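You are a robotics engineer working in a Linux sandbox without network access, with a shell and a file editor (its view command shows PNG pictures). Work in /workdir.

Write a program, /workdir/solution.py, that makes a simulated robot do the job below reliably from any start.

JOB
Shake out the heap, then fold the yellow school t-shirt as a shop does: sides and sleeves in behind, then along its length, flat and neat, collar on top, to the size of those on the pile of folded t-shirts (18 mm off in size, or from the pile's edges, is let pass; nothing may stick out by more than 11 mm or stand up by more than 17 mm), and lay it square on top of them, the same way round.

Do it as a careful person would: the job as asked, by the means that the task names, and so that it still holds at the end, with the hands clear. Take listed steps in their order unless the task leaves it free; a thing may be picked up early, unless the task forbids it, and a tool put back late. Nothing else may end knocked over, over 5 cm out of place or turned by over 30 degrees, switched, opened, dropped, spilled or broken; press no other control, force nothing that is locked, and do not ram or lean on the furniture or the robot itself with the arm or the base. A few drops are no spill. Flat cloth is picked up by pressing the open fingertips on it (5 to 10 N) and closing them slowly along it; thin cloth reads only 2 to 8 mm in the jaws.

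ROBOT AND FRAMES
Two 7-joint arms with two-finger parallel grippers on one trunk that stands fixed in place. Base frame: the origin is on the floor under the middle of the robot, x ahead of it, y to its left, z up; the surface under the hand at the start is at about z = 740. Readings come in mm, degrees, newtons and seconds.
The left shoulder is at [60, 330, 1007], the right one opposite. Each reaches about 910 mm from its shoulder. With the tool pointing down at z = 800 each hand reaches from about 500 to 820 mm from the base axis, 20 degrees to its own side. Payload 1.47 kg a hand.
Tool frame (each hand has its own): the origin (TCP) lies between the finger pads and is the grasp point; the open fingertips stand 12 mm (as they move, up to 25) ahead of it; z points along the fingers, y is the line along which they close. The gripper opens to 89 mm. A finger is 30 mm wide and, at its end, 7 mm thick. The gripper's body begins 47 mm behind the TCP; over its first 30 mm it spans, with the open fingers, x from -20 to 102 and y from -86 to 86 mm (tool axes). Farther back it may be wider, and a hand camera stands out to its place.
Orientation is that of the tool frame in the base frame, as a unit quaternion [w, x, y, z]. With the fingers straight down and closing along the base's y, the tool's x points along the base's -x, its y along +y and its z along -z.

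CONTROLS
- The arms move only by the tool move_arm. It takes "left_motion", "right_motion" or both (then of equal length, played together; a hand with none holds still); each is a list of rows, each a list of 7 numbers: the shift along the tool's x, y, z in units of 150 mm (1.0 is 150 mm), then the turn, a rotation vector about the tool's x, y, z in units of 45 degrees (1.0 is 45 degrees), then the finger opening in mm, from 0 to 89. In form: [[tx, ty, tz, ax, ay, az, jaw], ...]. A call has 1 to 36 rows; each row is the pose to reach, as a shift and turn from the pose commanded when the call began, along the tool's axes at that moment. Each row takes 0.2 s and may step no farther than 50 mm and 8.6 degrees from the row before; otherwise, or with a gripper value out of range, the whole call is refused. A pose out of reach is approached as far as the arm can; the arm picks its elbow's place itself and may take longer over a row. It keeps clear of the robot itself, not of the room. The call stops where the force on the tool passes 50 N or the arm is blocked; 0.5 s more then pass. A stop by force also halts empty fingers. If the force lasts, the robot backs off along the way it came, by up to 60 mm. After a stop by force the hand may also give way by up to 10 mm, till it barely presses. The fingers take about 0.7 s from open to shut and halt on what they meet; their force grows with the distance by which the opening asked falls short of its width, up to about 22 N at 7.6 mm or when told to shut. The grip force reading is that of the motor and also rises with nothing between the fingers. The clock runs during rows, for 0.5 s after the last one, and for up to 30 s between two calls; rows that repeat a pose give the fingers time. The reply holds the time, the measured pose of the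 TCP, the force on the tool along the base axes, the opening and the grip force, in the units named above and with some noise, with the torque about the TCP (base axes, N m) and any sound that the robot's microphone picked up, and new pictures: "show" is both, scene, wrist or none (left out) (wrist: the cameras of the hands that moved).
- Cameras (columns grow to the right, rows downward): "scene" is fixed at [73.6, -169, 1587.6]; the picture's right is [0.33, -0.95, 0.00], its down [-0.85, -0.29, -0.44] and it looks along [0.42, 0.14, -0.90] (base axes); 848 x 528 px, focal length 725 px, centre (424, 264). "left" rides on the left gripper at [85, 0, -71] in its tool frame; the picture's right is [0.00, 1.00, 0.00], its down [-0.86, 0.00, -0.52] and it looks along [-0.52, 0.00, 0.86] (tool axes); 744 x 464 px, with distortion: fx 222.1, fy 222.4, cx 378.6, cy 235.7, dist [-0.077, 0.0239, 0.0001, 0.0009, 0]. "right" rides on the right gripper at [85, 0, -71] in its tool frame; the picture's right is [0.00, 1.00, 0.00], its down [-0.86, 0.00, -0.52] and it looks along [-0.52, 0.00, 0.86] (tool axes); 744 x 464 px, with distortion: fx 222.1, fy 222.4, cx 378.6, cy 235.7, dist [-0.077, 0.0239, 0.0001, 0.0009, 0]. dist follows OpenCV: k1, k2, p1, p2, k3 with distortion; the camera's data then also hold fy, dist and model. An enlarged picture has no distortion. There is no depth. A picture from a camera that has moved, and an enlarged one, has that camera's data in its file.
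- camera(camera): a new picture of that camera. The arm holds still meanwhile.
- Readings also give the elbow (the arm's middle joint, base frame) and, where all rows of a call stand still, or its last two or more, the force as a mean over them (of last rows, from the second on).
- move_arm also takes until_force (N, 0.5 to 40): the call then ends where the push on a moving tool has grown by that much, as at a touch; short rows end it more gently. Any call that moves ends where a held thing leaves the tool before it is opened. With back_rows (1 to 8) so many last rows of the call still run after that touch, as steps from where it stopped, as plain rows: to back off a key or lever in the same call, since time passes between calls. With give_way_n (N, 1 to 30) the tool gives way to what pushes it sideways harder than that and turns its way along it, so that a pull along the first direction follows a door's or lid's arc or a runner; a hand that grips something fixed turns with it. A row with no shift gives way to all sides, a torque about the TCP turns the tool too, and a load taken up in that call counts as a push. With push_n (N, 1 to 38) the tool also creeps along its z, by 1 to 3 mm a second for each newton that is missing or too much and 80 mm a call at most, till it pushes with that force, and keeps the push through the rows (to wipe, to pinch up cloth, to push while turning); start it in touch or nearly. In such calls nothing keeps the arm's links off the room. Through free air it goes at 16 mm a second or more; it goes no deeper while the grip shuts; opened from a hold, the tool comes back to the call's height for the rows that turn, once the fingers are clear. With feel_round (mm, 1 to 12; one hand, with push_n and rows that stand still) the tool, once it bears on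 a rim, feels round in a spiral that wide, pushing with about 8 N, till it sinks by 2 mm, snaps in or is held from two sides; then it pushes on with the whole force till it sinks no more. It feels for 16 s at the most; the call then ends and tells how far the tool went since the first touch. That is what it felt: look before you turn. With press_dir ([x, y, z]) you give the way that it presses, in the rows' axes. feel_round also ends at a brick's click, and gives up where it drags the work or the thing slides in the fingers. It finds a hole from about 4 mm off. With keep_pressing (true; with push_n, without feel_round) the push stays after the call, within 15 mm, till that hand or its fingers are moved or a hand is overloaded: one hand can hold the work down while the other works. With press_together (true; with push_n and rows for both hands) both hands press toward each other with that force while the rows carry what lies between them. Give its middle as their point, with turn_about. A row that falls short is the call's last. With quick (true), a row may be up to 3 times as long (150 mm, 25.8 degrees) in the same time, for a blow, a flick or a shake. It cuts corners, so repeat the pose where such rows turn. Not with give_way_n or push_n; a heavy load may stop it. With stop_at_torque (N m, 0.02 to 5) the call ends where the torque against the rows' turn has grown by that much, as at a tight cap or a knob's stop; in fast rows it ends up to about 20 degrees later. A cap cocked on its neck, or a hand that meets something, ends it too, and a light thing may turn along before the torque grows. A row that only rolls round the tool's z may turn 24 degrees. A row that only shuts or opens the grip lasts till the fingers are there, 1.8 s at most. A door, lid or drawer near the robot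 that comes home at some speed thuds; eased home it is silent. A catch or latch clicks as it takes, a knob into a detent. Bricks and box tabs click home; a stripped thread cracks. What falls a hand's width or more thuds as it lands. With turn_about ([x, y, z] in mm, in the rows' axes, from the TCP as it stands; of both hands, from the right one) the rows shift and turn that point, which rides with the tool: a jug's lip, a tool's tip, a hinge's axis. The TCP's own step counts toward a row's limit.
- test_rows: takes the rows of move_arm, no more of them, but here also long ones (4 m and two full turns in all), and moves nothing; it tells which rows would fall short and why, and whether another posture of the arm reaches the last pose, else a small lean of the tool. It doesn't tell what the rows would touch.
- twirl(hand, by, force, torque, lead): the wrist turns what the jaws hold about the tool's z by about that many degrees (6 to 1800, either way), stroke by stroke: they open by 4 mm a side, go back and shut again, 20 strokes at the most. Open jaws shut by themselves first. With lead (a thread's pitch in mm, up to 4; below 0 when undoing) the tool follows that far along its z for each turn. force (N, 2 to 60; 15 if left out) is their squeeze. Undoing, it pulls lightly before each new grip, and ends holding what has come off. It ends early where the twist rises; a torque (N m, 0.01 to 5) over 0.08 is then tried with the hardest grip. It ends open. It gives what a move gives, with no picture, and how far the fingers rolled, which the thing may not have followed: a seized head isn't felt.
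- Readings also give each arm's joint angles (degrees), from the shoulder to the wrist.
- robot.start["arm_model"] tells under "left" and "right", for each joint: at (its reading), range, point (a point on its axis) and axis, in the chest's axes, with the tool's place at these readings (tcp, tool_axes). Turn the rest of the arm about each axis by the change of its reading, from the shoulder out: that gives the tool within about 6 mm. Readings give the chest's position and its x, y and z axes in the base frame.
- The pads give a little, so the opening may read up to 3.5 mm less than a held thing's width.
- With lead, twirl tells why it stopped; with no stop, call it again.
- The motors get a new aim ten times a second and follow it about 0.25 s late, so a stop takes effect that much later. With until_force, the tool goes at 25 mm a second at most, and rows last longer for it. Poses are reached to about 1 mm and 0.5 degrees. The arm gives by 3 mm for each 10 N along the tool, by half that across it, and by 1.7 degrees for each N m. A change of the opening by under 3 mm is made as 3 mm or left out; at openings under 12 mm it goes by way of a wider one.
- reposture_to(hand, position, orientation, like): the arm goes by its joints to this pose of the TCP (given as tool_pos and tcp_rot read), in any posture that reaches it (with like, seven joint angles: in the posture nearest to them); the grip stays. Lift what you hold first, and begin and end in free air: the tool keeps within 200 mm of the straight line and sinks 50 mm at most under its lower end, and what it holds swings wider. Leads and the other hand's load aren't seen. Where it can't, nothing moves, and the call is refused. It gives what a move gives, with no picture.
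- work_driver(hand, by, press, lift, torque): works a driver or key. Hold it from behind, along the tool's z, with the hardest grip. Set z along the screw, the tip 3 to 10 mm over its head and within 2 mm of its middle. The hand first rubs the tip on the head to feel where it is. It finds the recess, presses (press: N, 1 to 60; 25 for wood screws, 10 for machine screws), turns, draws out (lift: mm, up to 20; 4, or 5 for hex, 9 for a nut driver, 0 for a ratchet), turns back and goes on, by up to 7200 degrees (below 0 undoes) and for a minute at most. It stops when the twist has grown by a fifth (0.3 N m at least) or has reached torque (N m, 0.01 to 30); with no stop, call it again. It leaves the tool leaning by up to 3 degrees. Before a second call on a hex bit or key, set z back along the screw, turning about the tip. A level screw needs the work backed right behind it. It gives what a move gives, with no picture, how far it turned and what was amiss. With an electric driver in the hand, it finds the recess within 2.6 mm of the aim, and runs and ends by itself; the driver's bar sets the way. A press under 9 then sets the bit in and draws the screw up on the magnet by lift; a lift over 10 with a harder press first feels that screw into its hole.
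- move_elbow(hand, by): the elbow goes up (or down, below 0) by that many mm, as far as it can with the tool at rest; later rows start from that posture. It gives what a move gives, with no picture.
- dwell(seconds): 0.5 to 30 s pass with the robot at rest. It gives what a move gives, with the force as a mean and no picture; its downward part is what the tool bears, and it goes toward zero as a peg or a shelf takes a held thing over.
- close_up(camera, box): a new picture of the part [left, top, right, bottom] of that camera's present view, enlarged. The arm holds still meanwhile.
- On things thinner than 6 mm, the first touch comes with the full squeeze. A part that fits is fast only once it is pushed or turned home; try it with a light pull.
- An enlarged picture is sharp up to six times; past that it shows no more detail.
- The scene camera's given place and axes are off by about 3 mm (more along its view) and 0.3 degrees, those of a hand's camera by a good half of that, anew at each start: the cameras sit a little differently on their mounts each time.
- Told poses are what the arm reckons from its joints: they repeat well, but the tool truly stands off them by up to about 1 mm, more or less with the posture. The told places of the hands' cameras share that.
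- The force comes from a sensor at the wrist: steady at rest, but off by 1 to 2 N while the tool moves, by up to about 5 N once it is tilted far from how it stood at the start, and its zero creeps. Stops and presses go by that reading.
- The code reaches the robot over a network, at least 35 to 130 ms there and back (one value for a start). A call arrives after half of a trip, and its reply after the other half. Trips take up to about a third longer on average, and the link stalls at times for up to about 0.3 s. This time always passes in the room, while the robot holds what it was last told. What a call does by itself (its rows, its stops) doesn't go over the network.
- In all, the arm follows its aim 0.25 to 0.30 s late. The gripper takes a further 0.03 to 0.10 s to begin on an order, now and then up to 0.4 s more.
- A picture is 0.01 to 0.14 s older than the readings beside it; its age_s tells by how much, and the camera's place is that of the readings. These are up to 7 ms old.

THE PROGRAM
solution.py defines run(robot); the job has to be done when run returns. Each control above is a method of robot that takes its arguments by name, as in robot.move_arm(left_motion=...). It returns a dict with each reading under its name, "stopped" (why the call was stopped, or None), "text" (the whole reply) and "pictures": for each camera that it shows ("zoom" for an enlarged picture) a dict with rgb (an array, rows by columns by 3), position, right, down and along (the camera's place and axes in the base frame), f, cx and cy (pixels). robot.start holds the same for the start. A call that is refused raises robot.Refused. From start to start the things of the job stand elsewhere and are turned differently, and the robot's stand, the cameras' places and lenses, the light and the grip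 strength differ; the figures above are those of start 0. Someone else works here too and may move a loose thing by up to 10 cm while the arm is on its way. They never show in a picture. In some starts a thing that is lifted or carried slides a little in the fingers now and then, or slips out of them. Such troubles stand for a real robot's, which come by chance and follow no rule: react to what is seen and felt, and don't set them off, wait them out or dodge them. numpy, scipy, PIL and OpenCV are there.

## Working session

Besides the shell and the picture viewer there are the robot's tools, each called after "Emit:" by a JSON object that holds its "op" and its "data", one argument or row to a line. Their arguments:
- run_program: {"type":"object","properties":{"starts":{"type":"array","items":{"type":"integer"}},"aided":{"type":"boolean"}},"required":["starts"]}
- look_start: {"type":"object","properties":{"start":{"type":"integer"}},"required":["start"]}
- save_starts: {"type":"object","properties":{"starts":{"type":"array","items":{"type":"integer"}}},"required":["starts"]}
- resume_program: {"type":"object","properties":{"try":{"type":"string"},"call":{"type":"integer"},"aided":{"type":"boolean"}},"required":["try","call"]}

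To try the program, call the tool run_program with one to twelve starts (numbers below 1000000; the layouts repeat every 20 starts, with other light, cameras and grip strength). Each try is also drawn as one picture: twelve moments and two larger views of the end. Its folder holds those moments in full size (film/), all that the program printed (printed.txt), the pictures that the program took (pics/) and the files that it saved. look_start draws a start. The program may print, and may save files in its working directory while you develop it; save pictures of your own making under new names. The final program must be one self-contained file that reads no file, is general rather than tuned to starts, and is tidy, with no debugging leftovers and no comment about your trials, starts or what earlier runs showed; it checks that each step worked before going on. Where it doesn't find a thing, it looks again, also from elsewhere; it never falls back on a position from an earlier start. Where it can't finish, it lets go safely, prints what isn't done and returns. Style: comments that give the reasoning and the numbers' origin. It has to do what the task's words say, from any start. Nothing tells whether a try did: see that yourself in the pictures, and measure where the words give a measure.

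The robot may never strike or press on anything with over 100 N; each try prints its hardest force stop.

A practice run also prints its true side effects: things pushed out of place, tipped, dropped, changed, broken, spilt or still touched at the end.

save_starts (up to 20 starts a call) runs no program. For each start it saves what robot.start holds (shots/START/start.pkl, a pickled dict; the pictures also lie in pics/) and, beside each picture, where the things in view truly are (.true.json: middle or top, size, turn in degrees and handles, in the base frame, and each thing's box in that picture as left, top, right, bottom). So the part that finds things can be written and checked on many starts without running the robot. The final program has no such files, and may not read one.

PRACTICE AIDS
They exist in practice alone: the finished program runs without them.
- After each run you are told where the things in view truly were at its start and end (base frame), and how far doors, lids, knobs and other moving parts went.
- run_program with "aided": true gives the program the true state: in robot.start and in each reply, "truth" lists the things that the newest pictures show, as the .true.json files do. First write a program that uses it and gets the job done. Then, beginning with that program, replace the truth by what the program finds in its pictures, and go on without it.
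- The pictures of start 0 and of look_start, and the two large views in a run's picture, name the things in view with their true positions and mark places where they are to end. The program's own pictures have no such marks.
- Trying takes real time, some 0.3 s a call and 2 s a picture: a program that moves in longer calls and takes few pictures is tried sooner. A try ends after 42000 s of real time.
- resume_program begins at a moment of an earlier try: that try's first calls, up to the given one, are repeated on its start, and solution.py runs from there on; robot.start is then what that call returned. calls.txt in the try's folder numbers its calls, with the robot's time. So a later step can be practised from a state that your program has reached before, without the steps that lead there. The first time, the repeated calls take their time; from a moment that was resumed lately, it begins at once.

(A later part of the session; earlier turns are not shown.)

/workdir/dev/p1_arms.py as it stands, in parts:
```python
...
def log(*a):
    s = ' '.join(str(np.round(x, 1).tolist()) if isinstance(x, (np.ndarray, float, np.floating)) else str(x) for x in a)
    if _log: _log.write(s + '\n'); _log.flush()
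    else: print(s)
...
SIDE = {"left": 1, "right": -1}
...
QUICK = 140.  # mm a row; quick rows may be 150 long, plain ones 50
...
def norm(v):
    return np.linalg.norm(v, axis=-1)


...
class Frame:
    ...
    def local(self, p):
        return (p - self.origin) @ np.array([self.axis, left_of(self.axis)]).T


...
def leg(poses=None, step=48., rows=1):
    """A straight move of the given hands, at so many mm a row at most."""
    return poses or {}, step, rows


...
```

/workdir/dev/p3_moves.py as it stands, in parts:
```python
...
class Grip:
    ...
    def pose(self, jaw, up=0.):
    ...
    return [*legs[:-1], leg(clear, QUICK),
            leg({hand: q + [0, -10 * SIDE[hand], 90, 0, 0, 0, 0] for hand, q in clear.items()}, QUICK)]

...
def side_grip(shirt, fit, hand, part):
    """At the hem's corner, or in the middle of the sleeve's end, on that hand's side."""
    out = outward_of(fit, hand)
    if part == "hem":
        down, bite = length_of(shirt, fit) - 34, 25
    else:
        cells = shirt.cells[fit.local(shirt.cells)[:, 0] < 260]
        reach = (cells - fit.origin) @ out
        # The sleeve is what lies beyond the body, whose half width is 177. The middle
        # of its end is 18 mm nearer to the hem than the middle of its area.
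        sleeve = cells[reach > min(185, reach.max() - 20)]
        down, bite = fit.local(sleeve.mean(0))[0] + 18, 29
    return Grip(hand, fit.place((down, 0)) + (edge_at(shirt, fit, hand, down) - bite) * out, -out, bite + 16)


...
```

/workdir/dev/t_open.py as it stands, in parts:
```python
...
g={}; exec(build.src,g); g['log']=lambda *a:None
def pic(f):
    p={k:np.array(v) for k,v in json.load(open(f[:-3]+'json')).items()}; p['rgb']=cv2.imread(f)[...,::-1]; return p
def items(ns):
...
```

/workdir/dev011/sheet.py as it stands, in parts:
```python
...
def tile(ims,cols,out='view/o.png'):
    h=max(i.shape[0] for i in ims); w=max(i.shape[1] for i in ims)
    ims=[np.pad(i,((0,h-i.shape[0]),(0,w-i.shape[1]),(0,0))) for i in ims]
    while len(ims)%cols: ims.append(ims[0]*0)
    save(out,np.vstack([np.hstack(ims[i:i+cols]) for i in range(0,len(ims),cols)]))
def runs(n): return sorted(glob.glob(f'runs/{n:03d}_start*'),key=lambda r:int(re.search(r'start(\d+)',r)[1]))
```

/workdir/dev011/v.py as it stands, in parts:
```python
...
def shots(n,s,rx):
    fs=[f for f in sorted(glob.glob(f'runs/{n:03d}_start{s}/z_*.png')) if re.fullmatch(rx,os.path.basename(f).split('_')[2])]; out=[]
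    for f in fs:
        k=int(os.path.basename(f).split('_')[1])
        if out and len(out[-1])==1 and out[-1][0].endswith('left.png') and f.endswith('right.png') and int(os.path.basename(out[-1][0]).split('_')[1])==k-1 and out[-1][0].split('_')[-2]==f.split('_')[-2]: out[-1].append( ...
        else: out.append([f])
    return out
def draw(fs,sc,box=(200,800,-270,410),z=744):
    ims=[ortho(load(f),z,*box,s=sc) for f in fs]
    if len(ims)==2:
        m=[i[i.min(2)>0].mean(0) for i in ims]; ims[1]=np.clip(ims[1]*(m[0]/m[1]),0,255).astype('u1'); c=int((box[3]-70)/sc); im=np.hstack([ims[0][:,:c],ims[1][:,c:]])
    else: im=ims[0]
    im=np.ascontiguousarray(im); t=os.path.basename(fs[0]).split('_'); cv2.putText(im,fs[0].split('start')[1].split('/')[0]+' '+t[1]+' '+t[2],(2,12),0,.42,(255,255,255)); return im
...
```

```bash
cd /workdir; cat dev/t_open.py | head -30; cat dev/build.py
```

```text
import sys,pickle,ast; sys.path.insert(0,'/workdir/dev')
from v import *
import build
from multiprocessing import Pool
g={}; exec(build.src,g); g['log']=lambda *a:None
def pic(f):
    p={k:np.array(v) for k,v in json.load(open(f[:-3]+'json')).items()}; p['rgb']=cv2.imread(f)[...,::-1]; return p
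def items(ns):
    out=[]
    for n in ns:
        for r in runs(n):
            s=r.split('start')[1]; L=open(r+'/log.txt').read()
            for fs in shots(n,s,'look'):
                if len(fs)<2: continue
                k=int(os.path.basename(fs[0]).split('_')[1]); m=re.search(rf'SNAP look n (?:{k}|{k+1}) own (\[\[.*?\]\]) neck (\[.*?\])',L)
                if m: out.append((n,s,k,fs,np.array(ast.literal_eval(m[1])),np.array(ast.literal_eval(m[2]))))
    return out
def one(it):
    n,s,k,fs,own,neck=it; sh=g['Shirt']([pic(f) for f in fs]); h=g['find_hem'](sh)
    if h is None: return f'{n} {s} {k} none true width {np.linalg.norm(own[0,:2]-own[1,:2]):.0f}',0
    loc=h.local(own[:2,:2]); st=max(h.stitching(p) for p in sh.pictures); bad=abs(loc[:,0]).max()>45
    return f'{n} {s} {k} w {h.width:.0f} bow {h.bow:.0f} corner {h.cornered:.0f} st {st:.3f} ang {h.angle:.0f} true {loc.round().tolist()}'+' BAD'*int(bad),1+bad
if __name__=='__main__':
    R=Pool(2).map(one,items([12,14])); print(np.bincount([r[1] for r in R]))
    for t,k in R:
        if k==2 or (k==0 and float(t.split()[-1])>230 and float(t.split()[-1])<360) or (k==1 and (float(t.split()[4])<322 or float(t.split()[6])>13 or float(t.split()[10])<.045)): print(t)
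import sys,re
src=''.join(open(f'/workdir/dev/{n}.py').read() for n in ('p1_arms','p2_sight','p3_moves','p4_job'))
def strip(src):
    src=re.sub(r'(?ms)^ *#D<\n.*?^ *#D>\n','',src)
    return ''.join(l for l in src.splitlines(True) if not l.rstrip().endswith('#D'))
if __name__=='__main__':
    out=strip(src) if 'final' in sys.argv else src
    compile(out,'solution.py','exec'); open('/workdir/solution.py','w').write(out); print(len(out.splitlines()),'lines')
```

```bash
cd /workdir; python - <<'E'
p='dev/p3_moves.py'; s=open(p).read()
a='''            leg({hand: q + [0, -10 * SIDE[hand], 90, 0, 0, 0, 0] for hand, q in clear.items()}, QUICK)]'''
b='''            leg({hand: pose(hand, q[:2] - [0, 10 * SIDE[hand]], q[2] + 90, q[3], q[6])
                 for hand, q in clear.items()}, QUICK)]'''
assert a in s; open(p,'w').write(s.replace(a,b))
E
python dev/build.py; K=1 CASE=1 ST=3 Q=SETBACK python dev/mock3.py | tail -4
cat > dev/t_ready.py <<'E'
import sys; sys.path.insert(0,'/workdir/dev')
from t_open import *
def one(it):
    n,s,k,fs,own,neck=it; sh=g['Shirt']([pic(f) for f in fs]); fits=g['fit_parts'](sh); L=[]
    g['log']=lambda *a:L.append([np.round(x,2).tolist() if not isinstance(x,str) else x for x in a])
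    ok=g['lies_ready'](sh,fits,1)
    if not L: return None
    f=fits['body']; gr=[f.local(g['side_grip'](sh,f,h,'sleeve').spot).round().tolist() for h in ('left','right')]
    return f'{n} {s} {k} {ok} len {L[0][1]:.0f} span {L[0][3]:.0f} {L[0][4]:.0f} out {L[0][6]:.0f} {L[1][1:] if len(L)>1 else ""} {gr}'
if __name__=='__main__':
    for r in Pool(2).map(one,items([int(a) for a in sys.argv[1:]])):
        if r: print(r)
E
python dev/t_ready.py 14
```

```text
1277 lines
off [15.  7.] turn 3 size [239. 213.] bulge 1
off [15.  7.] turn 3 size [239. 213.] bulge 1
clock 117
14 62 40 False len 482 span -249 264 out 1764 [3300.0, 'neck', 0.04] [[138.0, -220.0], [152.0, 222.0]]
14 62 49 False len 483 span -248 264 out 1844 [3388.0, 'neck', 0.04] [[137.0, -219.0], [155.0, 222.0]]
14 62 55 True len 484 span -257 269 out 1008 [0.0, 'neck', 0.0] [[152.0, 228.0], [159.0, -216.0]]
14 64 79 True len 483 span -273 265 out 2736 [0.0, 'neck', 0.01] [[143.0, -239.0], [146.0, 227.0]]
14 65 26 True len 481 span -205 256 out 544 [0.0, 'neck', 0.01] [[163.0, -171.0], [142.0, 213.0]]
14 65 35 True len 480 span -204 259 out 660 [0.0, 'neck', 0.01] [[162.0, -171.0], [142.0, 216.0]]
14 65 44 True len 480 span -204 261 out 728 [0.0, 'neck', 0.0] [[161.0, -171.0], [144.0, 220.0]]
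14 65 50 True len 476 span -223 268 out 2136 [0.0, 'neck', 0.01] [[157.0, -194.0], [136.0, 226.0]]
14 65 59 True len 480 span -221 268 out 1292 [0.0, 'neck', 0.01] [[162.0, -192.0], [143.0, 227.0]]
14 65 68 True len 481 span -221 267 out 1220 [0.0, 'neck', 0.01] [[163.0, -192.0], [143.0, 227.0]]
14 65 74 True len 478 span -241 269 out 1980 [0.0, 'neck', 0.01] [[155.0, -211.0], [139.0, 228.0]]
14 67 26 True len 493 span -203 274 out 2968 [0.0, 'neck', 0.01] [[159.0, -170.0], [153.0, 231.0]]
14 67 35 True len 490 span -203 272 out 1368 [0.0, 'neck', 0.01] [[159.0, -172.0], [151.0, 228.0]]
14 67 44 True len 490 span -203 272 out 1208 [0.0, 'neck', 0.01] [[159.0, -170.0], [151.0, 228.0]]
14 67 50 True len 485 span -211 274 out 3320 [0.0, 'neck', 0.01] [[151.0, -182.0], [143.0, 232.0]]
14 67 59 True len 486 span -210 275 out 3140 [0.0, 'neck', 0.0] [[154.0, -181.0], [147.0, 235.0]]
14 67 68 True len 484 span -210 274 out 2396 [0.0, 'neck', 0.0] [[156.0, -180.0], [147.0, 232.0]]
14 67 77 True len 488 span -211 274 out 2408 [0.0, 'neck', 0.0] [[157.0, -181.0], [147.0, 231.0]]
14 68 41 False len 491 span -253 257 out 1496 [3636.0, 'neck', 0.04] [[153.0, 222.0], [161.0, -214.0]]
14 68 47 True len 485 span -271 205 out 2132 [0.0, 'neck', 0.0] [[147.0, -227.0], [152.0, 171.0]]
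14 68 53 True len 486 span -270 233 out 2492 [0.0, 'neck', 0.0] [[141.0, -231.0], [153.0, 198.0]]
14 68 62 True len 491 span -269 234 out 2880 [0.0, 'neck', 0.0] [[146.0, -230.0], [157.0, 199.0]]
14 69 26 True len 486 span -259 237 out 552 [0.0, 'neck', 0.01] [[158.0, -218.0], [159.0, 206.0]]
14 69 35 True len 487 span -259 237 out 552 [0.0, 'neck', 0.01] [[158.0, -218.0], [159.0, 206.0]]
14 69 44 True len 487 span -259 237 out 408 [0.0, 'neck', 0.01] [[158.0, -218.0], [158.0, 208.0]]
14 70 60 False len 482 span -267 265 out 2592 [4252.0, 'neck', 0.05] [[135.0, -234.0], [150.0, 222.0]]
14 70 69 False len 481 span -266 266 out 1880 [4176.0, 'neck', 0.05] [[139.0, -233.0], [151.0, 221.0]]
14 70 78 False len 481 span -265 267 out 2100 [4224.0, 'neck', 0.04] [[138.0, -234.0], [152.0, 224.0]]
14 71 26 False len 488 span -191 248 out 488  [[159.0, -162.0], [155.0, 208.0]]
14 71 32 False len 481 span -270 268 out 2252 [3768.0, 'neck', 0.04] [[150.0, 225.0], [156.0, -224.0]]
14 71 52 False len 412 span -270 246 out 4296  [[87.0, 208.0], [104.0, -214.0]]
14 71 64 False len 475 span -243 259 out 356 [3956.0, 'neck', 0.04] [[134.0, -205.0], [149.0, 217.0]]
14 71 73 False len 485 span -242 260 out 368 [3812.0, 'neck', 0.04] [[135.0, -202.0], [149.0, 220.0]]
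```

```bash
cd /workdir; sed -i 's/is 18 mm nearer to the hem/is 22 mm nearer to the hem/; s/fit.local(sleeve.mean(0))\[0\] + 18, 29/fit.local(sleeve.mean(0))[0] + 22, 29/' dev/p3_moves.py; python dev/build.py; K=2 CASE=0 ST=3 Q=SETBACK python dev/mock3.py | tail -3
```

```text
1277 lines
off [15.  7.] turn 3 size [239. 213.] bulge 1
off [15.  7.] turn 3 size [239. 213.] bulge 1
clock 114
```

Emit:
{"op": "run_program", "data": {
  "starts": [72,73,74,75,76,77,78,79,80,81,82,83],
  "aided": true
}}

```text
start 72: the program ran to its end; ended at 191 s after 92 calls; force stops 0; side effects: none; picture: runs/017_start72/film.png
truly, at the start (base frame, mm): yellow school t-shirt middle [420.0, -82.0, 777.0], its own corners (two of the hem, then the upper outer ends) [[432.0, -150.0, 742.0], [402.0, -105.0, 742.0], [410.0, 28.0, 741.0], [483.0, -96.0, 745.0]], the middle of its top edge [427.0, -48.0, 798.0], 16% lying open; folded blue t-shirt middle [412.0, -448.0, 771.0], turned -77.0 degrees; folded green t-shirt middle [419.0, -452.0, 750.0], turned -79.0 degrees
truly, at the end (base frame, mm): yellow school t-shirt middle [386.0, -437.0, 789.0], its own corners (two of the hem, then the upper outer ends) [[495.0, -365.0, 787.0], [508.0, -437.0, 795.0], [395.0, -442.0, 787.0], [368.0, -401.0, 786.0]], the middle of its top edge [504.0, -406.0, 799.0], 31% lying open; folded blue t-shirt middle [405.0, -461.0, 771.0], turned -75.0 degrees; folded green t-shirt middle [417.0, -455.0, 750.0], turned -79.0 degrees
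off [-4. 23.] turn 1 size [232. 234.] bulge 13
off [-5. 20.] turn 0 size [232. 229.] bulge 14

start 73: the program ran to its end; ended at 250 s after 117 calls; force stops 0; side effects: none; picture: runs/017_start73/film.png
truly, at the start (base frame, mm): yellow school t-shirt middle [401.0, -80.0, 775.0], its own corners (two of the hem, then the upper outer ends) [[482.0, -85.0, 742.0], [406.0, -103.0, 741.0], [384.0, 18.0, 741.0], [462.0, -153.0, 743.0]], the middle of its top edge [310.0, -27.0, 741.0], 17% lying open; folded blue t-shirt middle [423.0, -424.0, 771.0], turned -58.0 degrees; folded green t-shirt middle [431.0, -425.0, 750.0], turned -61.0 degrees
truly, at the end (base frame, mm): yellow school t-shirt middle [390.0, -427.0, 783.0], its own corners (two of the hem, then the upper outer ends) [[469.0, -334.0, 788.0], [498.0, -387.0, 792.0], [402.0, -448.0, 786.0], [332.0, -403.0, 784.0]], the middle of its top edge [492.0, -353.0, 787.0], 31% lying open; folded blue t-shirt middle [408.0, -474.0, 771.0], turned -57.0 degrees; folded green t-shirt middle [417.0, -468.0, 750.0], turned -60.0 degrees
off [20. 33.] turn 2 size [231. 225.] bulge 11
off [19. 33.] turn 2 size [229. 220.] bulge 13

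start 74: the program ran to its end; ended at 187 s after 91 calls; force stops 0; side effects: none; picture: runs/017_start74/film.png
truly, at the start (base frame, mm): yellow school t-shirt middle [401.0, -80.0, 775.0], its own corners (two of the hem, then the upper outer ends) [[482.0, -85.0, 742.0], [406.0, -103.0, 741.0], [384.0, 18.0, 741.0], [462.0, -153.0, 743.0]], the middle of its top edge [310.0, -27.0, 741.0], 17% lying open; folded blue t-shirt middle [501.0, -429.0, 771.0], turned -68.0 degrees; folded green t-shirt middle [509.0, -432.0, 750.0], turned -71.0 degrees
truly, at the end (base frame, mm): yellow school t-shirt middle [485.0, -433.0, 791.0], its own corners (two of the hem, then the upper outer ends) [[581.0, -348.0, 791.0], [613.0, -428.0, 791.0], [505.0, -508.0, 790.0], [463.0, -436.0, 786.0]], the middle of its top edge [596.0, -388.0, 790.0], 30% lying open; folded blue t-shirt middle [498.0, -437.0, 771.0], turned -68.0 degrees; folded green t-shirt middle [509.0, -433.0, 750.0], turned -71.0 degrees
off [-6.  6.] turn 4 size [236. 231.] bulge 7
off [-6.  5.] turn 4 size [236. 231.] bulge 7

start 75: the program ran to its end; ended at 259 s after 121 calls; force stops 0; side effects: none; picture: runs/017_start75/film.png
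truly, at the start (base frame, mm): yellow school t-shirt middle [401.0, -80.0, 775.0], its own corners (two of the hem, then the upper outer ends) [[482.0, -85.0, 742.0], [406.0, -103.0, 741.0], [384.0, 18.0, 741.0], [462.0, -153.0, 743.0]], the middle of its top edge [310.0, -27.0, 741.0], 17% lying open; folded blue t-shirt middle [422.0, -434.0, 771.0], turned -94.0 degrees; folded green t-shirt middle [428.0, -440.0, 750.0], turned -96.0 degrees
truly, at the end (base frame, mm): yellow school t-shirt middle [396.0, -410.0, 790.0], its own corners (two of the hem, then the upper outer ends) [[507.0, -398.0, 795.0], [517.0, -451.0, 794.0], [379.0, -404.0, 786.0], [407.0, -390.0, 788.0]], the middle of its top edge [522.0, -419.0, 796.0], 30% lying open; folded blue t-shirt middle [413.0, -442.0, 771.0], turned -93.0 degrees; folded green t-shirt middle [425.0, -442.0, 750.0], turned -96.0 degrees
off [-2. 30.] turn 6 size [237. 223.] bulge 8
off [-3. 27.] turn 6 size [238. 216.] bulge 8

start 76: the program ran to its end; ended at 158 s after 75 calls; force stops 0; side effects: none; picture: runs/017_start76/film.png
truly, at the start (base frame, mm): yellow school t-shirt middle [420.0, -82.0, 777.0], its own corners (two of the hem, then the upper outer ends) [[432.0, -150.0, 742.0], [402.0, -105.0, 742.0], [410.0, 28.0, 741.0], [483.0, -96.0, 745.0]], the middle of its top edge [427.0, -48.0, 798.0], 16% lying open; folded blue t-shirt middle [451.0, -461.0, 771.0], turned -116.0 degrees; folded green t-shirt middle [454.0, -469.0, 750.0], turned -118.0 degrees
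truly, at the end (base frame, mm): yellow school t-shirt middle [446.0, -446.0, 792.0], its own corners (two of the hem, then the upper outer ends) [[551.0, -458.0, 787.0], [536.0, -536.0, 791.0], [439.0, -460.0, 787.0], [480.0, -395.0, 794.0]], the middle of its top edge [559.0, -504.0, 795.0], 31% lying open; folded blue t-shirt middle [447.0, -462.0, 771.0], turned -116.0 degrees; folded green t-shirt middle [452.0, -469.0, 750.0], turned -118.0 degrees
off [-1.  9.] turn 5 size [235. 239.] bulge 10
off [-1.  7.] turn 3 size [234. 238.] bulge 10

start 77: the program ran to its end; ended at 192 s after 92 calls; force stops 0; side effects: none; picture: runs/017_start77/film.png
truly, at the start (base frame, mm): yellow school t-shirt middle [419.0, -60.0, 775.0], its own corners (two of the hem, then the upper outer ends) [[338.0, -55.0, 742.0], [414.0, -37.0, 741.0], [436.0, -158.0, 741.0], [358.0, 13.0, 743.0]], the middle of its top edge [510.0, -113.0, 741.0], 17% lying open; folded blue t-shirt middle [485.0, -431.0, 771.0], turned -83.0 degrees; folded green t-shirt middle [492.0, -436.0, 750.0], turned -85.0 degrees
truly, at the end (base frame, mm): yellow school t-shirt middle [469.0, -436.0, 793.0], its own corners (two of the hem, then the upper outer ends) [[583.0, -383.0, 790.0], [584.0, -456.0, 796.0], [497.0, -517.0, 790.0], [413.0, -378.0, 787.0]], the middle of its top edge [586.0, -416.0, 789.0], 29% lying open; folded blue t-shirt middle [485.0, -432.0, 771.0], turned -83.0 degrees; folded green t-shirt middle [492.0, -436.0, 750.0], turned -85.0 degrees
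off [-6. -1.] turn -1 size [232. 223.] bulge 8
off [-7. -1.] turn -1 size [233. 221.] bulge 8

start 78: the program ran to its end; ended at 180 s after 89 calls; force stops 0; side effects: none; picture: runs/017_start78/film.png
truly, at the start (base frame, mm): yellow school t-shirt middle [401.0, -80.0, 775.0], its own corners (two of the hem, then the upper outer ends) [[482.0, -85.0, 742.0], [406.0, -103.0, 741.0], [384.0, 18.0, 741.0], [462.0, -153.0, 743.0]], the middle of its top edge [310.0, -27.0, 741.0], 17% lying open; folded blue t-shirt middle [370.0, -532.0, 771.0], turned -90.0 degrees; folded green t-shirt middle [376.0, -537.0, 750.0], turned -93.0 degrees
truly, at the end (base frame, mm): yellow school t-shirt middle [349.0, -530.0, 791.0], its own corners (two of the hem, then the upper outer ends) [[467.0, -492.0, 790.0], [455.0, -560.0, 795.0], [374.0, -524.0, 790.0], [321.0, -484.0, 787.0]], the middle of its top edge [469.0, -543.0, 790.0], 30% lying open; folded blue t-shirt middle [369.0, -533.0, 771.0], turned -90.0 degrees; folded green t-shirt middle [376.0, -537.0, 750.0], turned -93.0 degrees
off [-10.   2.] turn 2 size [230. 234.] bulge 8
off [-10.   3.] turn 2 size [230. 234.] bulge 10

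start 79: the program ran to its end; ended at 213 s after 99 calls; force stops 0; side effects: none; picture: runs/017_start79/film.png
truly, at the start (base frame, mm): yellow school t-shirt middle [420.0, -82.0, 777.0], its own corners (two of the hem, then the upper outer ends) [[432.0, -150.0, 742.0], [402.0, -105.0, 742.0], [410.0, 28.0, 741.0], [483.0, -96.0, 745.0]], the middle of its top edge [427.0, -48.0, 798.0], 16% lying open; folded blue t-shirt middle [423.0, -438.0, 771.0], turned -107.0 degrees; folded green t-shirt middle [427.0, -445.0, 750.0], turned -109.0 degrees
truly, at the end (base frame, mm): yellow school t-shirt middle [403.0, -422.0, 792.0], its own corners (two of the hem, then the upper outer ends) [[522.0, -435.0, 793.0], [511.0, -504.0, 794.0], [348.0, -480.0, 792.0], [405.0, -428.0, 787.0]], the middle of its top edge [526.0, -454.0, 792.0], 29% lying open; folded blue t-shirt middle [419.0, -440.0, 771.0], turned -106.0 degrees; folded green t-shirt middle [427.0, -445.0, 750.0], turned -109.0 degrees
off [-7. 12.] turn 1 size [238. 217.] bulge 7
off [-8. 10.] turn 2 size [239. 215.] bulge 6

start 80: the program ran to its end; ended at 167 s after 81 calls; force stops 0; side effects: none; picture: runs/017_start80/film.png
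truly, at the start (base frame, mm): yellow school t-shirt middle [419.0, -60.0, 775.0], its own corners (two of the hem, then the upper outer ends) [[338.0, -55.0, 742.0], [414.0, -37.0, 741.0], [436.0, -158.0, 741.0], [358.0, 13.0, 743.0]], the middle of its top edge [510.0, -113.0, 741.0], 17% lying open; folded blue t-shirt middle [505.0, -482.0, 771.0], turned -57.0 degrees; folded green t-shirt middle [513.0, -484.0, 750.0], turned -60.0 degrees
truly, at the end (base frame, mm): yellow school t-shirt middle [498.0, -485.0, 791.0], its own corners (two of the hem, then the upper outer ends) [[576.0, -388.0, 791.0], [607.0, -461.0, 795.0], [529.0, -484.0, 786.0], [488.0, -401.0, 791.0]], the middle of its top edge [604.0, -438.0, 790.0], 30% lying open; folded blue t-shirt middle [504.0, -484.0, 771.0], turned -57.0 degrees; folded green t-shirt middle [513.0, -484.0, 750.0], turned -60.0 degrees
off [0. 0.] turn -2 size [232. 230.] bulge 9
off [ 0. -0.] turn -2 size [232. 229.] bulge 8

start 81: the program ran to its end; ended at 146 s after 72 calls; force stops 0; side effects: none; picture: runs/017_start81/film.png
truly, at the start (base frame, mm): yellow school t-shirt middle [420.0, -82.0, 777.0], its own corners (two of the hem, then the upper outer ends) [[432.0, -150.0, 742.0], [402.0, -105.0, 742.0], [410.0, 28.0, 741.0], [483.0, -96.0, 745.0]], the middle of its top edge [427.0, -48.0, 798.0], 16% lying open; folded blue t-shirt middle [400.0, -466.0, 771.0], turned -71.0 degrees; folded green t-shirt middle [407.0, -469.0, 750.0], turned -73.0 degrees
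truly, at the end (base frame, mm): yellow school t-shirt middle [391.0, -449.0, 789.0], its own corners (two of the hem, then the upper outer ends) [[493.0, -354.0, 778.0], [504.0, -441.0, 789.0], [393.0, -451.0, 787.0], [404.0, -415.0, 786.0]], the middle of its top edge [507.0, -415.0, 798.0], 30% lying open; folded blue t-shirt middle [395.0, -475.0, 771.0], turned -70.0 degrees; folded green t-shirt middle [406.0, -471.0, 750.0], turned -73.0 degrees
off [16. 21.] turn -2 size [231. 235.] bulge 13
off [15. 19.] turn -2 size [231. 232.] bulge 12

start 82: the program ran to its end; ended at 175 s after 85 calls; force stops 0; side effects: none; picture: runs/017_start82/film.png
truly, at the start (base frame, mm): yellow school t-shirt middle [400.0, -58.0, 777.0], its own corners (two of the hem, then the upper outer ends) [[388.0, 10.0, 742.0], [418.0, -35.0, 742.0], [410.0, -168.0, 741.0], [337.0, -44.0, 745.0]], the middle of its top edge [393.0, -92.0, 798.0], 16% lying open; folded blue t-shirt middle [401.0, -440.0, 771.0], turned -95.0 degrees; folded green t-shirt middle [406.0, -446.0, 750.0], turned -98.0 degrees
truly, at the end (base frame, mm): yellow school t-shirt middle [377.0, -420.0, 787.0], its own corners (two of the hem, then the upper outer ends) [[502.0, -390.0, 783.0], [490.0, -460.0, 792.0], [365.0, -528.0, 796.0], [363.0, -379.0, 793.0]], the middle of its top edge [500.0, -409.0, 788.0], 29% lying open; folded blue t-shirt middle [379.0, -456.0, 771.0], turned -94.0 degrees; folded green t-shirt middle [392.0, -455.0, 750.0], turned -97.0 degrees
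off [-7. 28.] turn 4 size [232. 210.] bulge 16
off [-8. 25.] turn 3 size [232. 203.] bulge 17

start 83: the program ran to its end; ended at 181 s after 88 calls; force stops 0; side effects: none; picture: runs/017_start83/film.png
truly, at the start (base frame, mm): yellow school t-shirt middle [401.0, -80.0, 775.0], its own corners (two of the hem, then the upper outer ends) [[482.0, -85.0, 742.0], [406.0, -103.0, 741.0], [384.0, 18.0, 741.0], [462.0, -153.0, 743.0]], the middle of its top edge [310.0, -27.0, 741.0], 17% lying open; folded blue t-shirt middle [472.0, -432.0, 771.0], turned -87.0 degrees; folded green t-shirt middle [478.0, -437.0, 750.0], turned -89.0 degrees
truly, at the end (base frame, mm): yellow school t-shirt middle [457.0, -436.0, 793.0], its own corners (two of the hem, then the upper outer ends) [[590.0, -400.0, 785.0], [574.0, -468.0, 793.0], [429.0, -467.0, 787.0], [472.0, -397.0, 787.0]], the middle of its top edge [575.0, -441.0, 792.0], 30% lying open; folded blue t-shirt middle [471.0, -433.0, 771.0], turned -87.0 degrees; folded green t-shirt middle [478.0, -437.0, 750.0], turned -89.0 degrees
off [1. 1.] turn 1 size [238. 222.] bulge 12
off [ 1. -1.] turn 1 size [239. 221.] bulge 11
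```

```bash
cd /workdir; cat > dev/res.py <<'E'
"""res.py RUN [starts]: strip, folded, placed for each start"""
import sys; sys.path.insert(0,'/workdir/dev')
from v import *
n=int(sys.argv[1]); starts=[r.split('start')[1] for r in runs(n)] if len(sys.argv)<3 or sys.argv[2]=='all' else sys.argv[2].split(',')
what=sys.argv[3].split(',') if len(sys.argv)>3 else ['sleeves','folded','placed']; sc=float(sys.argv[4]) if len(sys.argv)>4 else 1.6; cols=int(sys.argv[5]) if len(sys.argv)>5 else 6
ims=[]
for s in starts:
    L=open(f'runs/{n:03d}_start{s}/log.txt').read(); B=[[float(x) for x in m] for m in re.findall(r'BLUE \[(.*?), (.*?), .*?\] (.*)',L)]
    for w in what:
        fs=shots(n,s,w)
        if not fs: ims.append(np.zeros((5,5,3),'u1')); continue
        if w in('sleeves','hems'): ims.append(draw(fs[-1],sc*1.5,(220,760,-230,310)))
        elif w=='folded':
            m=[float(x) for x in re.findall(r'SNAP folded.*mid \[(.*?), (.*?),',L)[-1]]; ims.append(draw(fs[-1],sc,(m[0]-180,m[0]+180,m[1]-180,m[1]+180),755))
        else:
            b=B[-1]; box=(b[0]-180,b[0]+180,b[1]-180,b[1]+180); im=draw(fs[-1],sc,box,795); a=np.radians(b[2]); R=np.array([[np.cos(a),np.sin(a)],[-np.sin(a),np.cos(a)]])
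            P=np.array([[122,107.5],[122,-107.5],[-122,-107.5],[-122,107.5]])@R+b[:2]
            cv2.polylines(im,[np.c_[(box[3]-P[:,1])/sc,(box[1]-P[:,0])/sc].round().astype('i4')],True,(255,0,0),1); ims.append(im)
tile(ims,cols)
E
python dev/res.py 17 all sleeves,folded,placed 1.4 6
```

```text
(no output)
```

View /workdir/view/o.png

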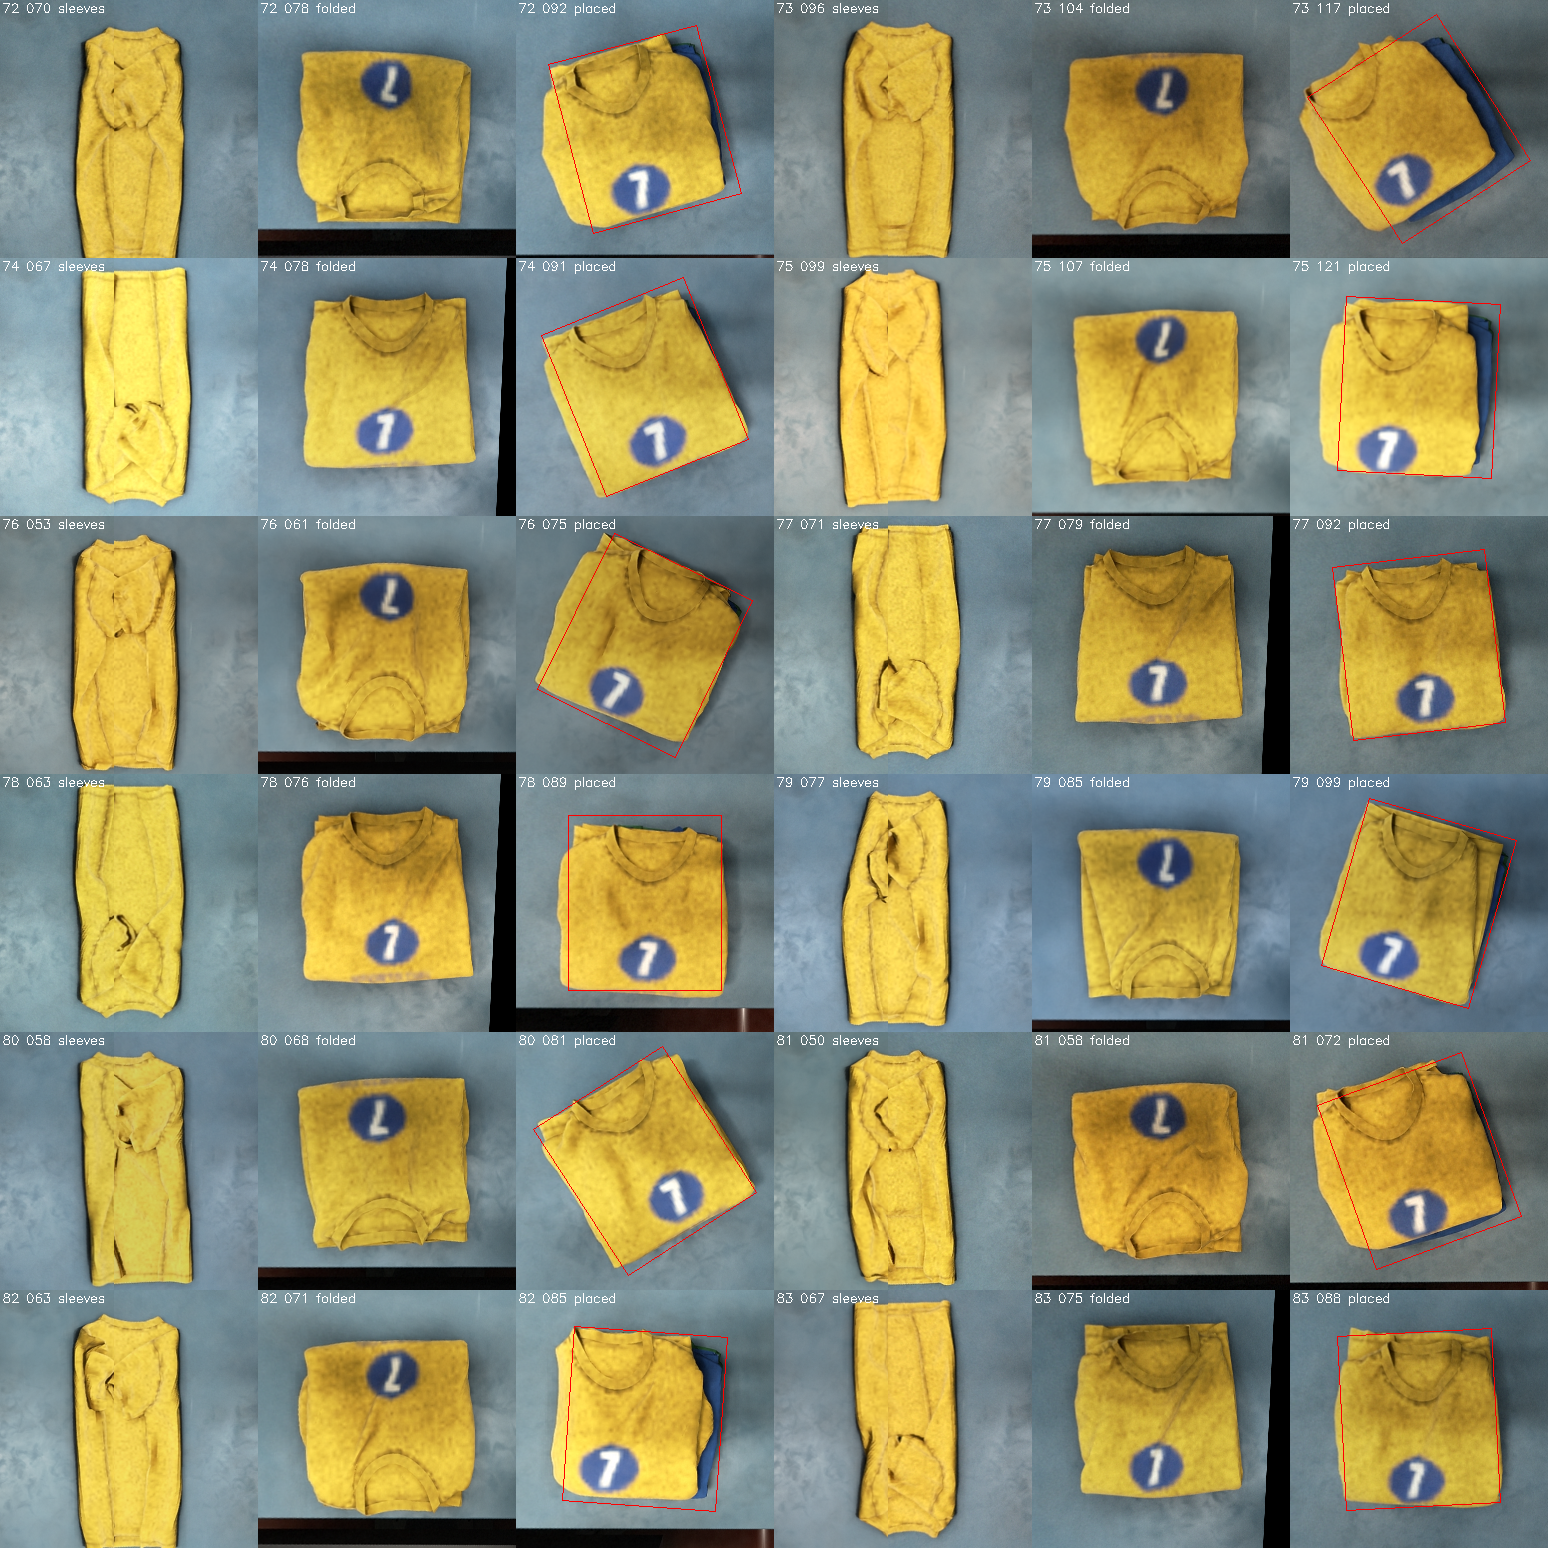

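```bash
cd /workdir; for s in $(seq 72 83); do echo "== $s $(grep -h '^VAR' runs/017_start$s/log.txt | cut -c5-) $(grep -h '^FIT' runs/017_start$s/log.txt | tail -1 | sed 's/.*\[/[/') $(grep -hE '^(EMPTY|BOUNCE|SETBACK)' runs/017_start$s/log.txt | tr '\n' ' ')"; grep -hE "^(TOW|HELD tow|own)" runs/017_start$s/log.txt | tr '\n' ' '; echo; grep -h "^SNAP \(folded\|placed\)" runs/017_start$s/log.txt | sed 's/own.*top/top/; s/mid.*corners//' | python -c "
import sys,re,numpy as np
for l in sys.stdin:
    c=np.array(eval(l[l.index('[['):]))[:,:2]; print(l.split()[1],l.split()[5],np.linalg.norm(c-np.roll(c,1,0),axis=1).round()[:2],end=' | ')
print()"; done
```

```text
== 72 {'lay': 0, 'overlap': 2, 'tilt': 8} ['shake', 'hem', 'hem', 'hem'] BOUNCE hemfold BOUNCE hemfold 
own [-87.0, -88.2] TOW 300 620 620 steer 38 stretch 0 strike 0 over 0 run 946 HELD tow [5.2] 
folded 796.0 [232. 200.] | placed 823.0 [184. 226.] | placed 815.0 [183. 226.] | 
== 73 {'lay': 1, 'overlap': 2, 'tilt': 13} ['shake', 'shake', 'shake', 'top', 'shake', 'hem'] 
own [-86.2, -90.4] TOW 300 320 800 steer 49 stretch 0 strike 0 over 0 run 837 HELD tow [6.7] 
folded 790.0 [235. 221.] | placed 812.0 [173. 233.] | placed 810.0 [175. 234.] | 
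== 74 {'lay': 2, 'overlap': 2, 'tilt': 8} ['shake', 'hem', 'top', 'hem'] BOUNCE hem BOUNCE length 
own [-86.2, -93.8] TOW 120 460 460 steer 42 stretch 0 strike 0 over 0 run 557 HELD tow [6.1] 
folded 780.0 [216. 227.] | placed 815.0 [204. 232.] | placed 811.0 [206. 234.] | 
== 75 {'lay': 0, 'overlap': 10, 'tilt': 13} ['shake', 'hem', 'shake', 'hem', 'top', 'hem', 'hem'] BOUNCE hem 
own [-89.4, -84.8] TOW 240 800 800 steer 41 stretch 0 strike 0 over 0 run 1047 HELD tow [4.3] 
folded 784.0 [221. 237.] | placed 817.0 [238. 215.] | placed 815.0 [237. 214.] | 
== 76 {'lay': 1, 'overlap': 10, 'tilt': 8} ['shake', 'hem'] BOUNCE hemfold 
own [-80.5, -88.9] TOW 240 800 800 steer 51 stretch 7 strike 0 over 0 run 1170 HELD tow [6.4] 
folded 787.0 [233. 215.] | placed 825.0 [235. 228.] | placed 817.0 [234. 228.] | 
== 77 {'lay': 2, 'overlap': 10, 'tilt': 13} ['shake', 'shake', 'hem', 'hem'] BOUNCE hem 
own [-87.5, -87.8] TOW 60 620 620 steer 39 stretch 0 strike 0 over 0 run 595 HELD tow [5.3] 
folded 783.0 [185. 232.] | placed 821.0 [180. 233.] | placed 813.0 [183. 229.] | 
== 78 {'lay': 0, 'overlap': 2, 'tilt': 8} ['shake', 'hem', 'hem'] BOUNCE hem EMPTY ['left'] BOUNCE length 
own [-95.3, -90.1] TOW 120 620 620 steer 33 stretch 0 strike 0 over 0 run 728 HELD tow [6.4] 
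folded 788.0 [203. 219.] | placed 822.0 [228. 228.] | placed 812.0 [228. 228.] | 
== 79 {'lay': 1, 'overlap': 2, 'tilt': 13} ['shake', 'hem', 'hem', 'hem', 'hem', 'hem'] BOUNCE hem 
own [-89.4, -83.9] TOW 240 800 800 steer 45 stretch 0 strike 0 over 0 run 1108 HELD tow [7.1] 
folded 792.0 [221. 227.] | placed 825.0 [231. 216.] | placed 812.0 [235. 215.] | 
== 80 {'lay': 2, 'overlap': 2, 'tilt': 8} ['shake', 'hem', 'top'] EMPTY ['right'] 
own [-85.2, -86.5] TOW 300 460 800 steer 39 stretch 0 strike 0 over 0 run 901 HELD tow [6.5] 
folded 779.0 [226. 222.] | placed 816.0 [208. 227.] | placed 813.0 [209. 230.] | 
== 81 {'lay': 0, 'overlap': 10, 'tilt': 13} ['shake', 'hem'] 
own [-89.4, -86.5] TOW 300 620 800 steer 41 stretch 0 strike 0 over 0 run 956 HELD tow [1.9] 
folded 797.0 [216. 221.] | placed 818.0 [221. 231.] | placed 814.0 [184. 226.] | 
== 82 {'lay': 1, 'overlap': 10, 'tilt': 8} ['shake', 'top', 'hem', 'hem'] BOUNCE hemfold 
own [-86.9, -84.5] TOW 240 800 800 steer 39 stretch 0 strike 0 over 0 run 1046 HELD tow [6.1] 
folded 789.0 [210. 219.] | placed 819.0 [235. 214.] | placed 813.0 [235. 198.] | 
== 83 {'lay': 2, 'overlap': 10, 'tilt': 13} ['shake', 'hem', 'top', 'hem'] BOUNCE hem 
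own [-90.6, -83.2] TOW 60 620 620 steer 39 stretch 0 strike 0 over 0 run 615 HELD tow [6.8] 
folded 790.0 [201. 232.] | placed 826.0 [241. 212.] | placed 817.0 [243. 210.] | 
```

```bash
cd /workdir; python dev/v.py 017 all look 8 3.6 >/dev/null 2>&1
```

```text
(no output)
```

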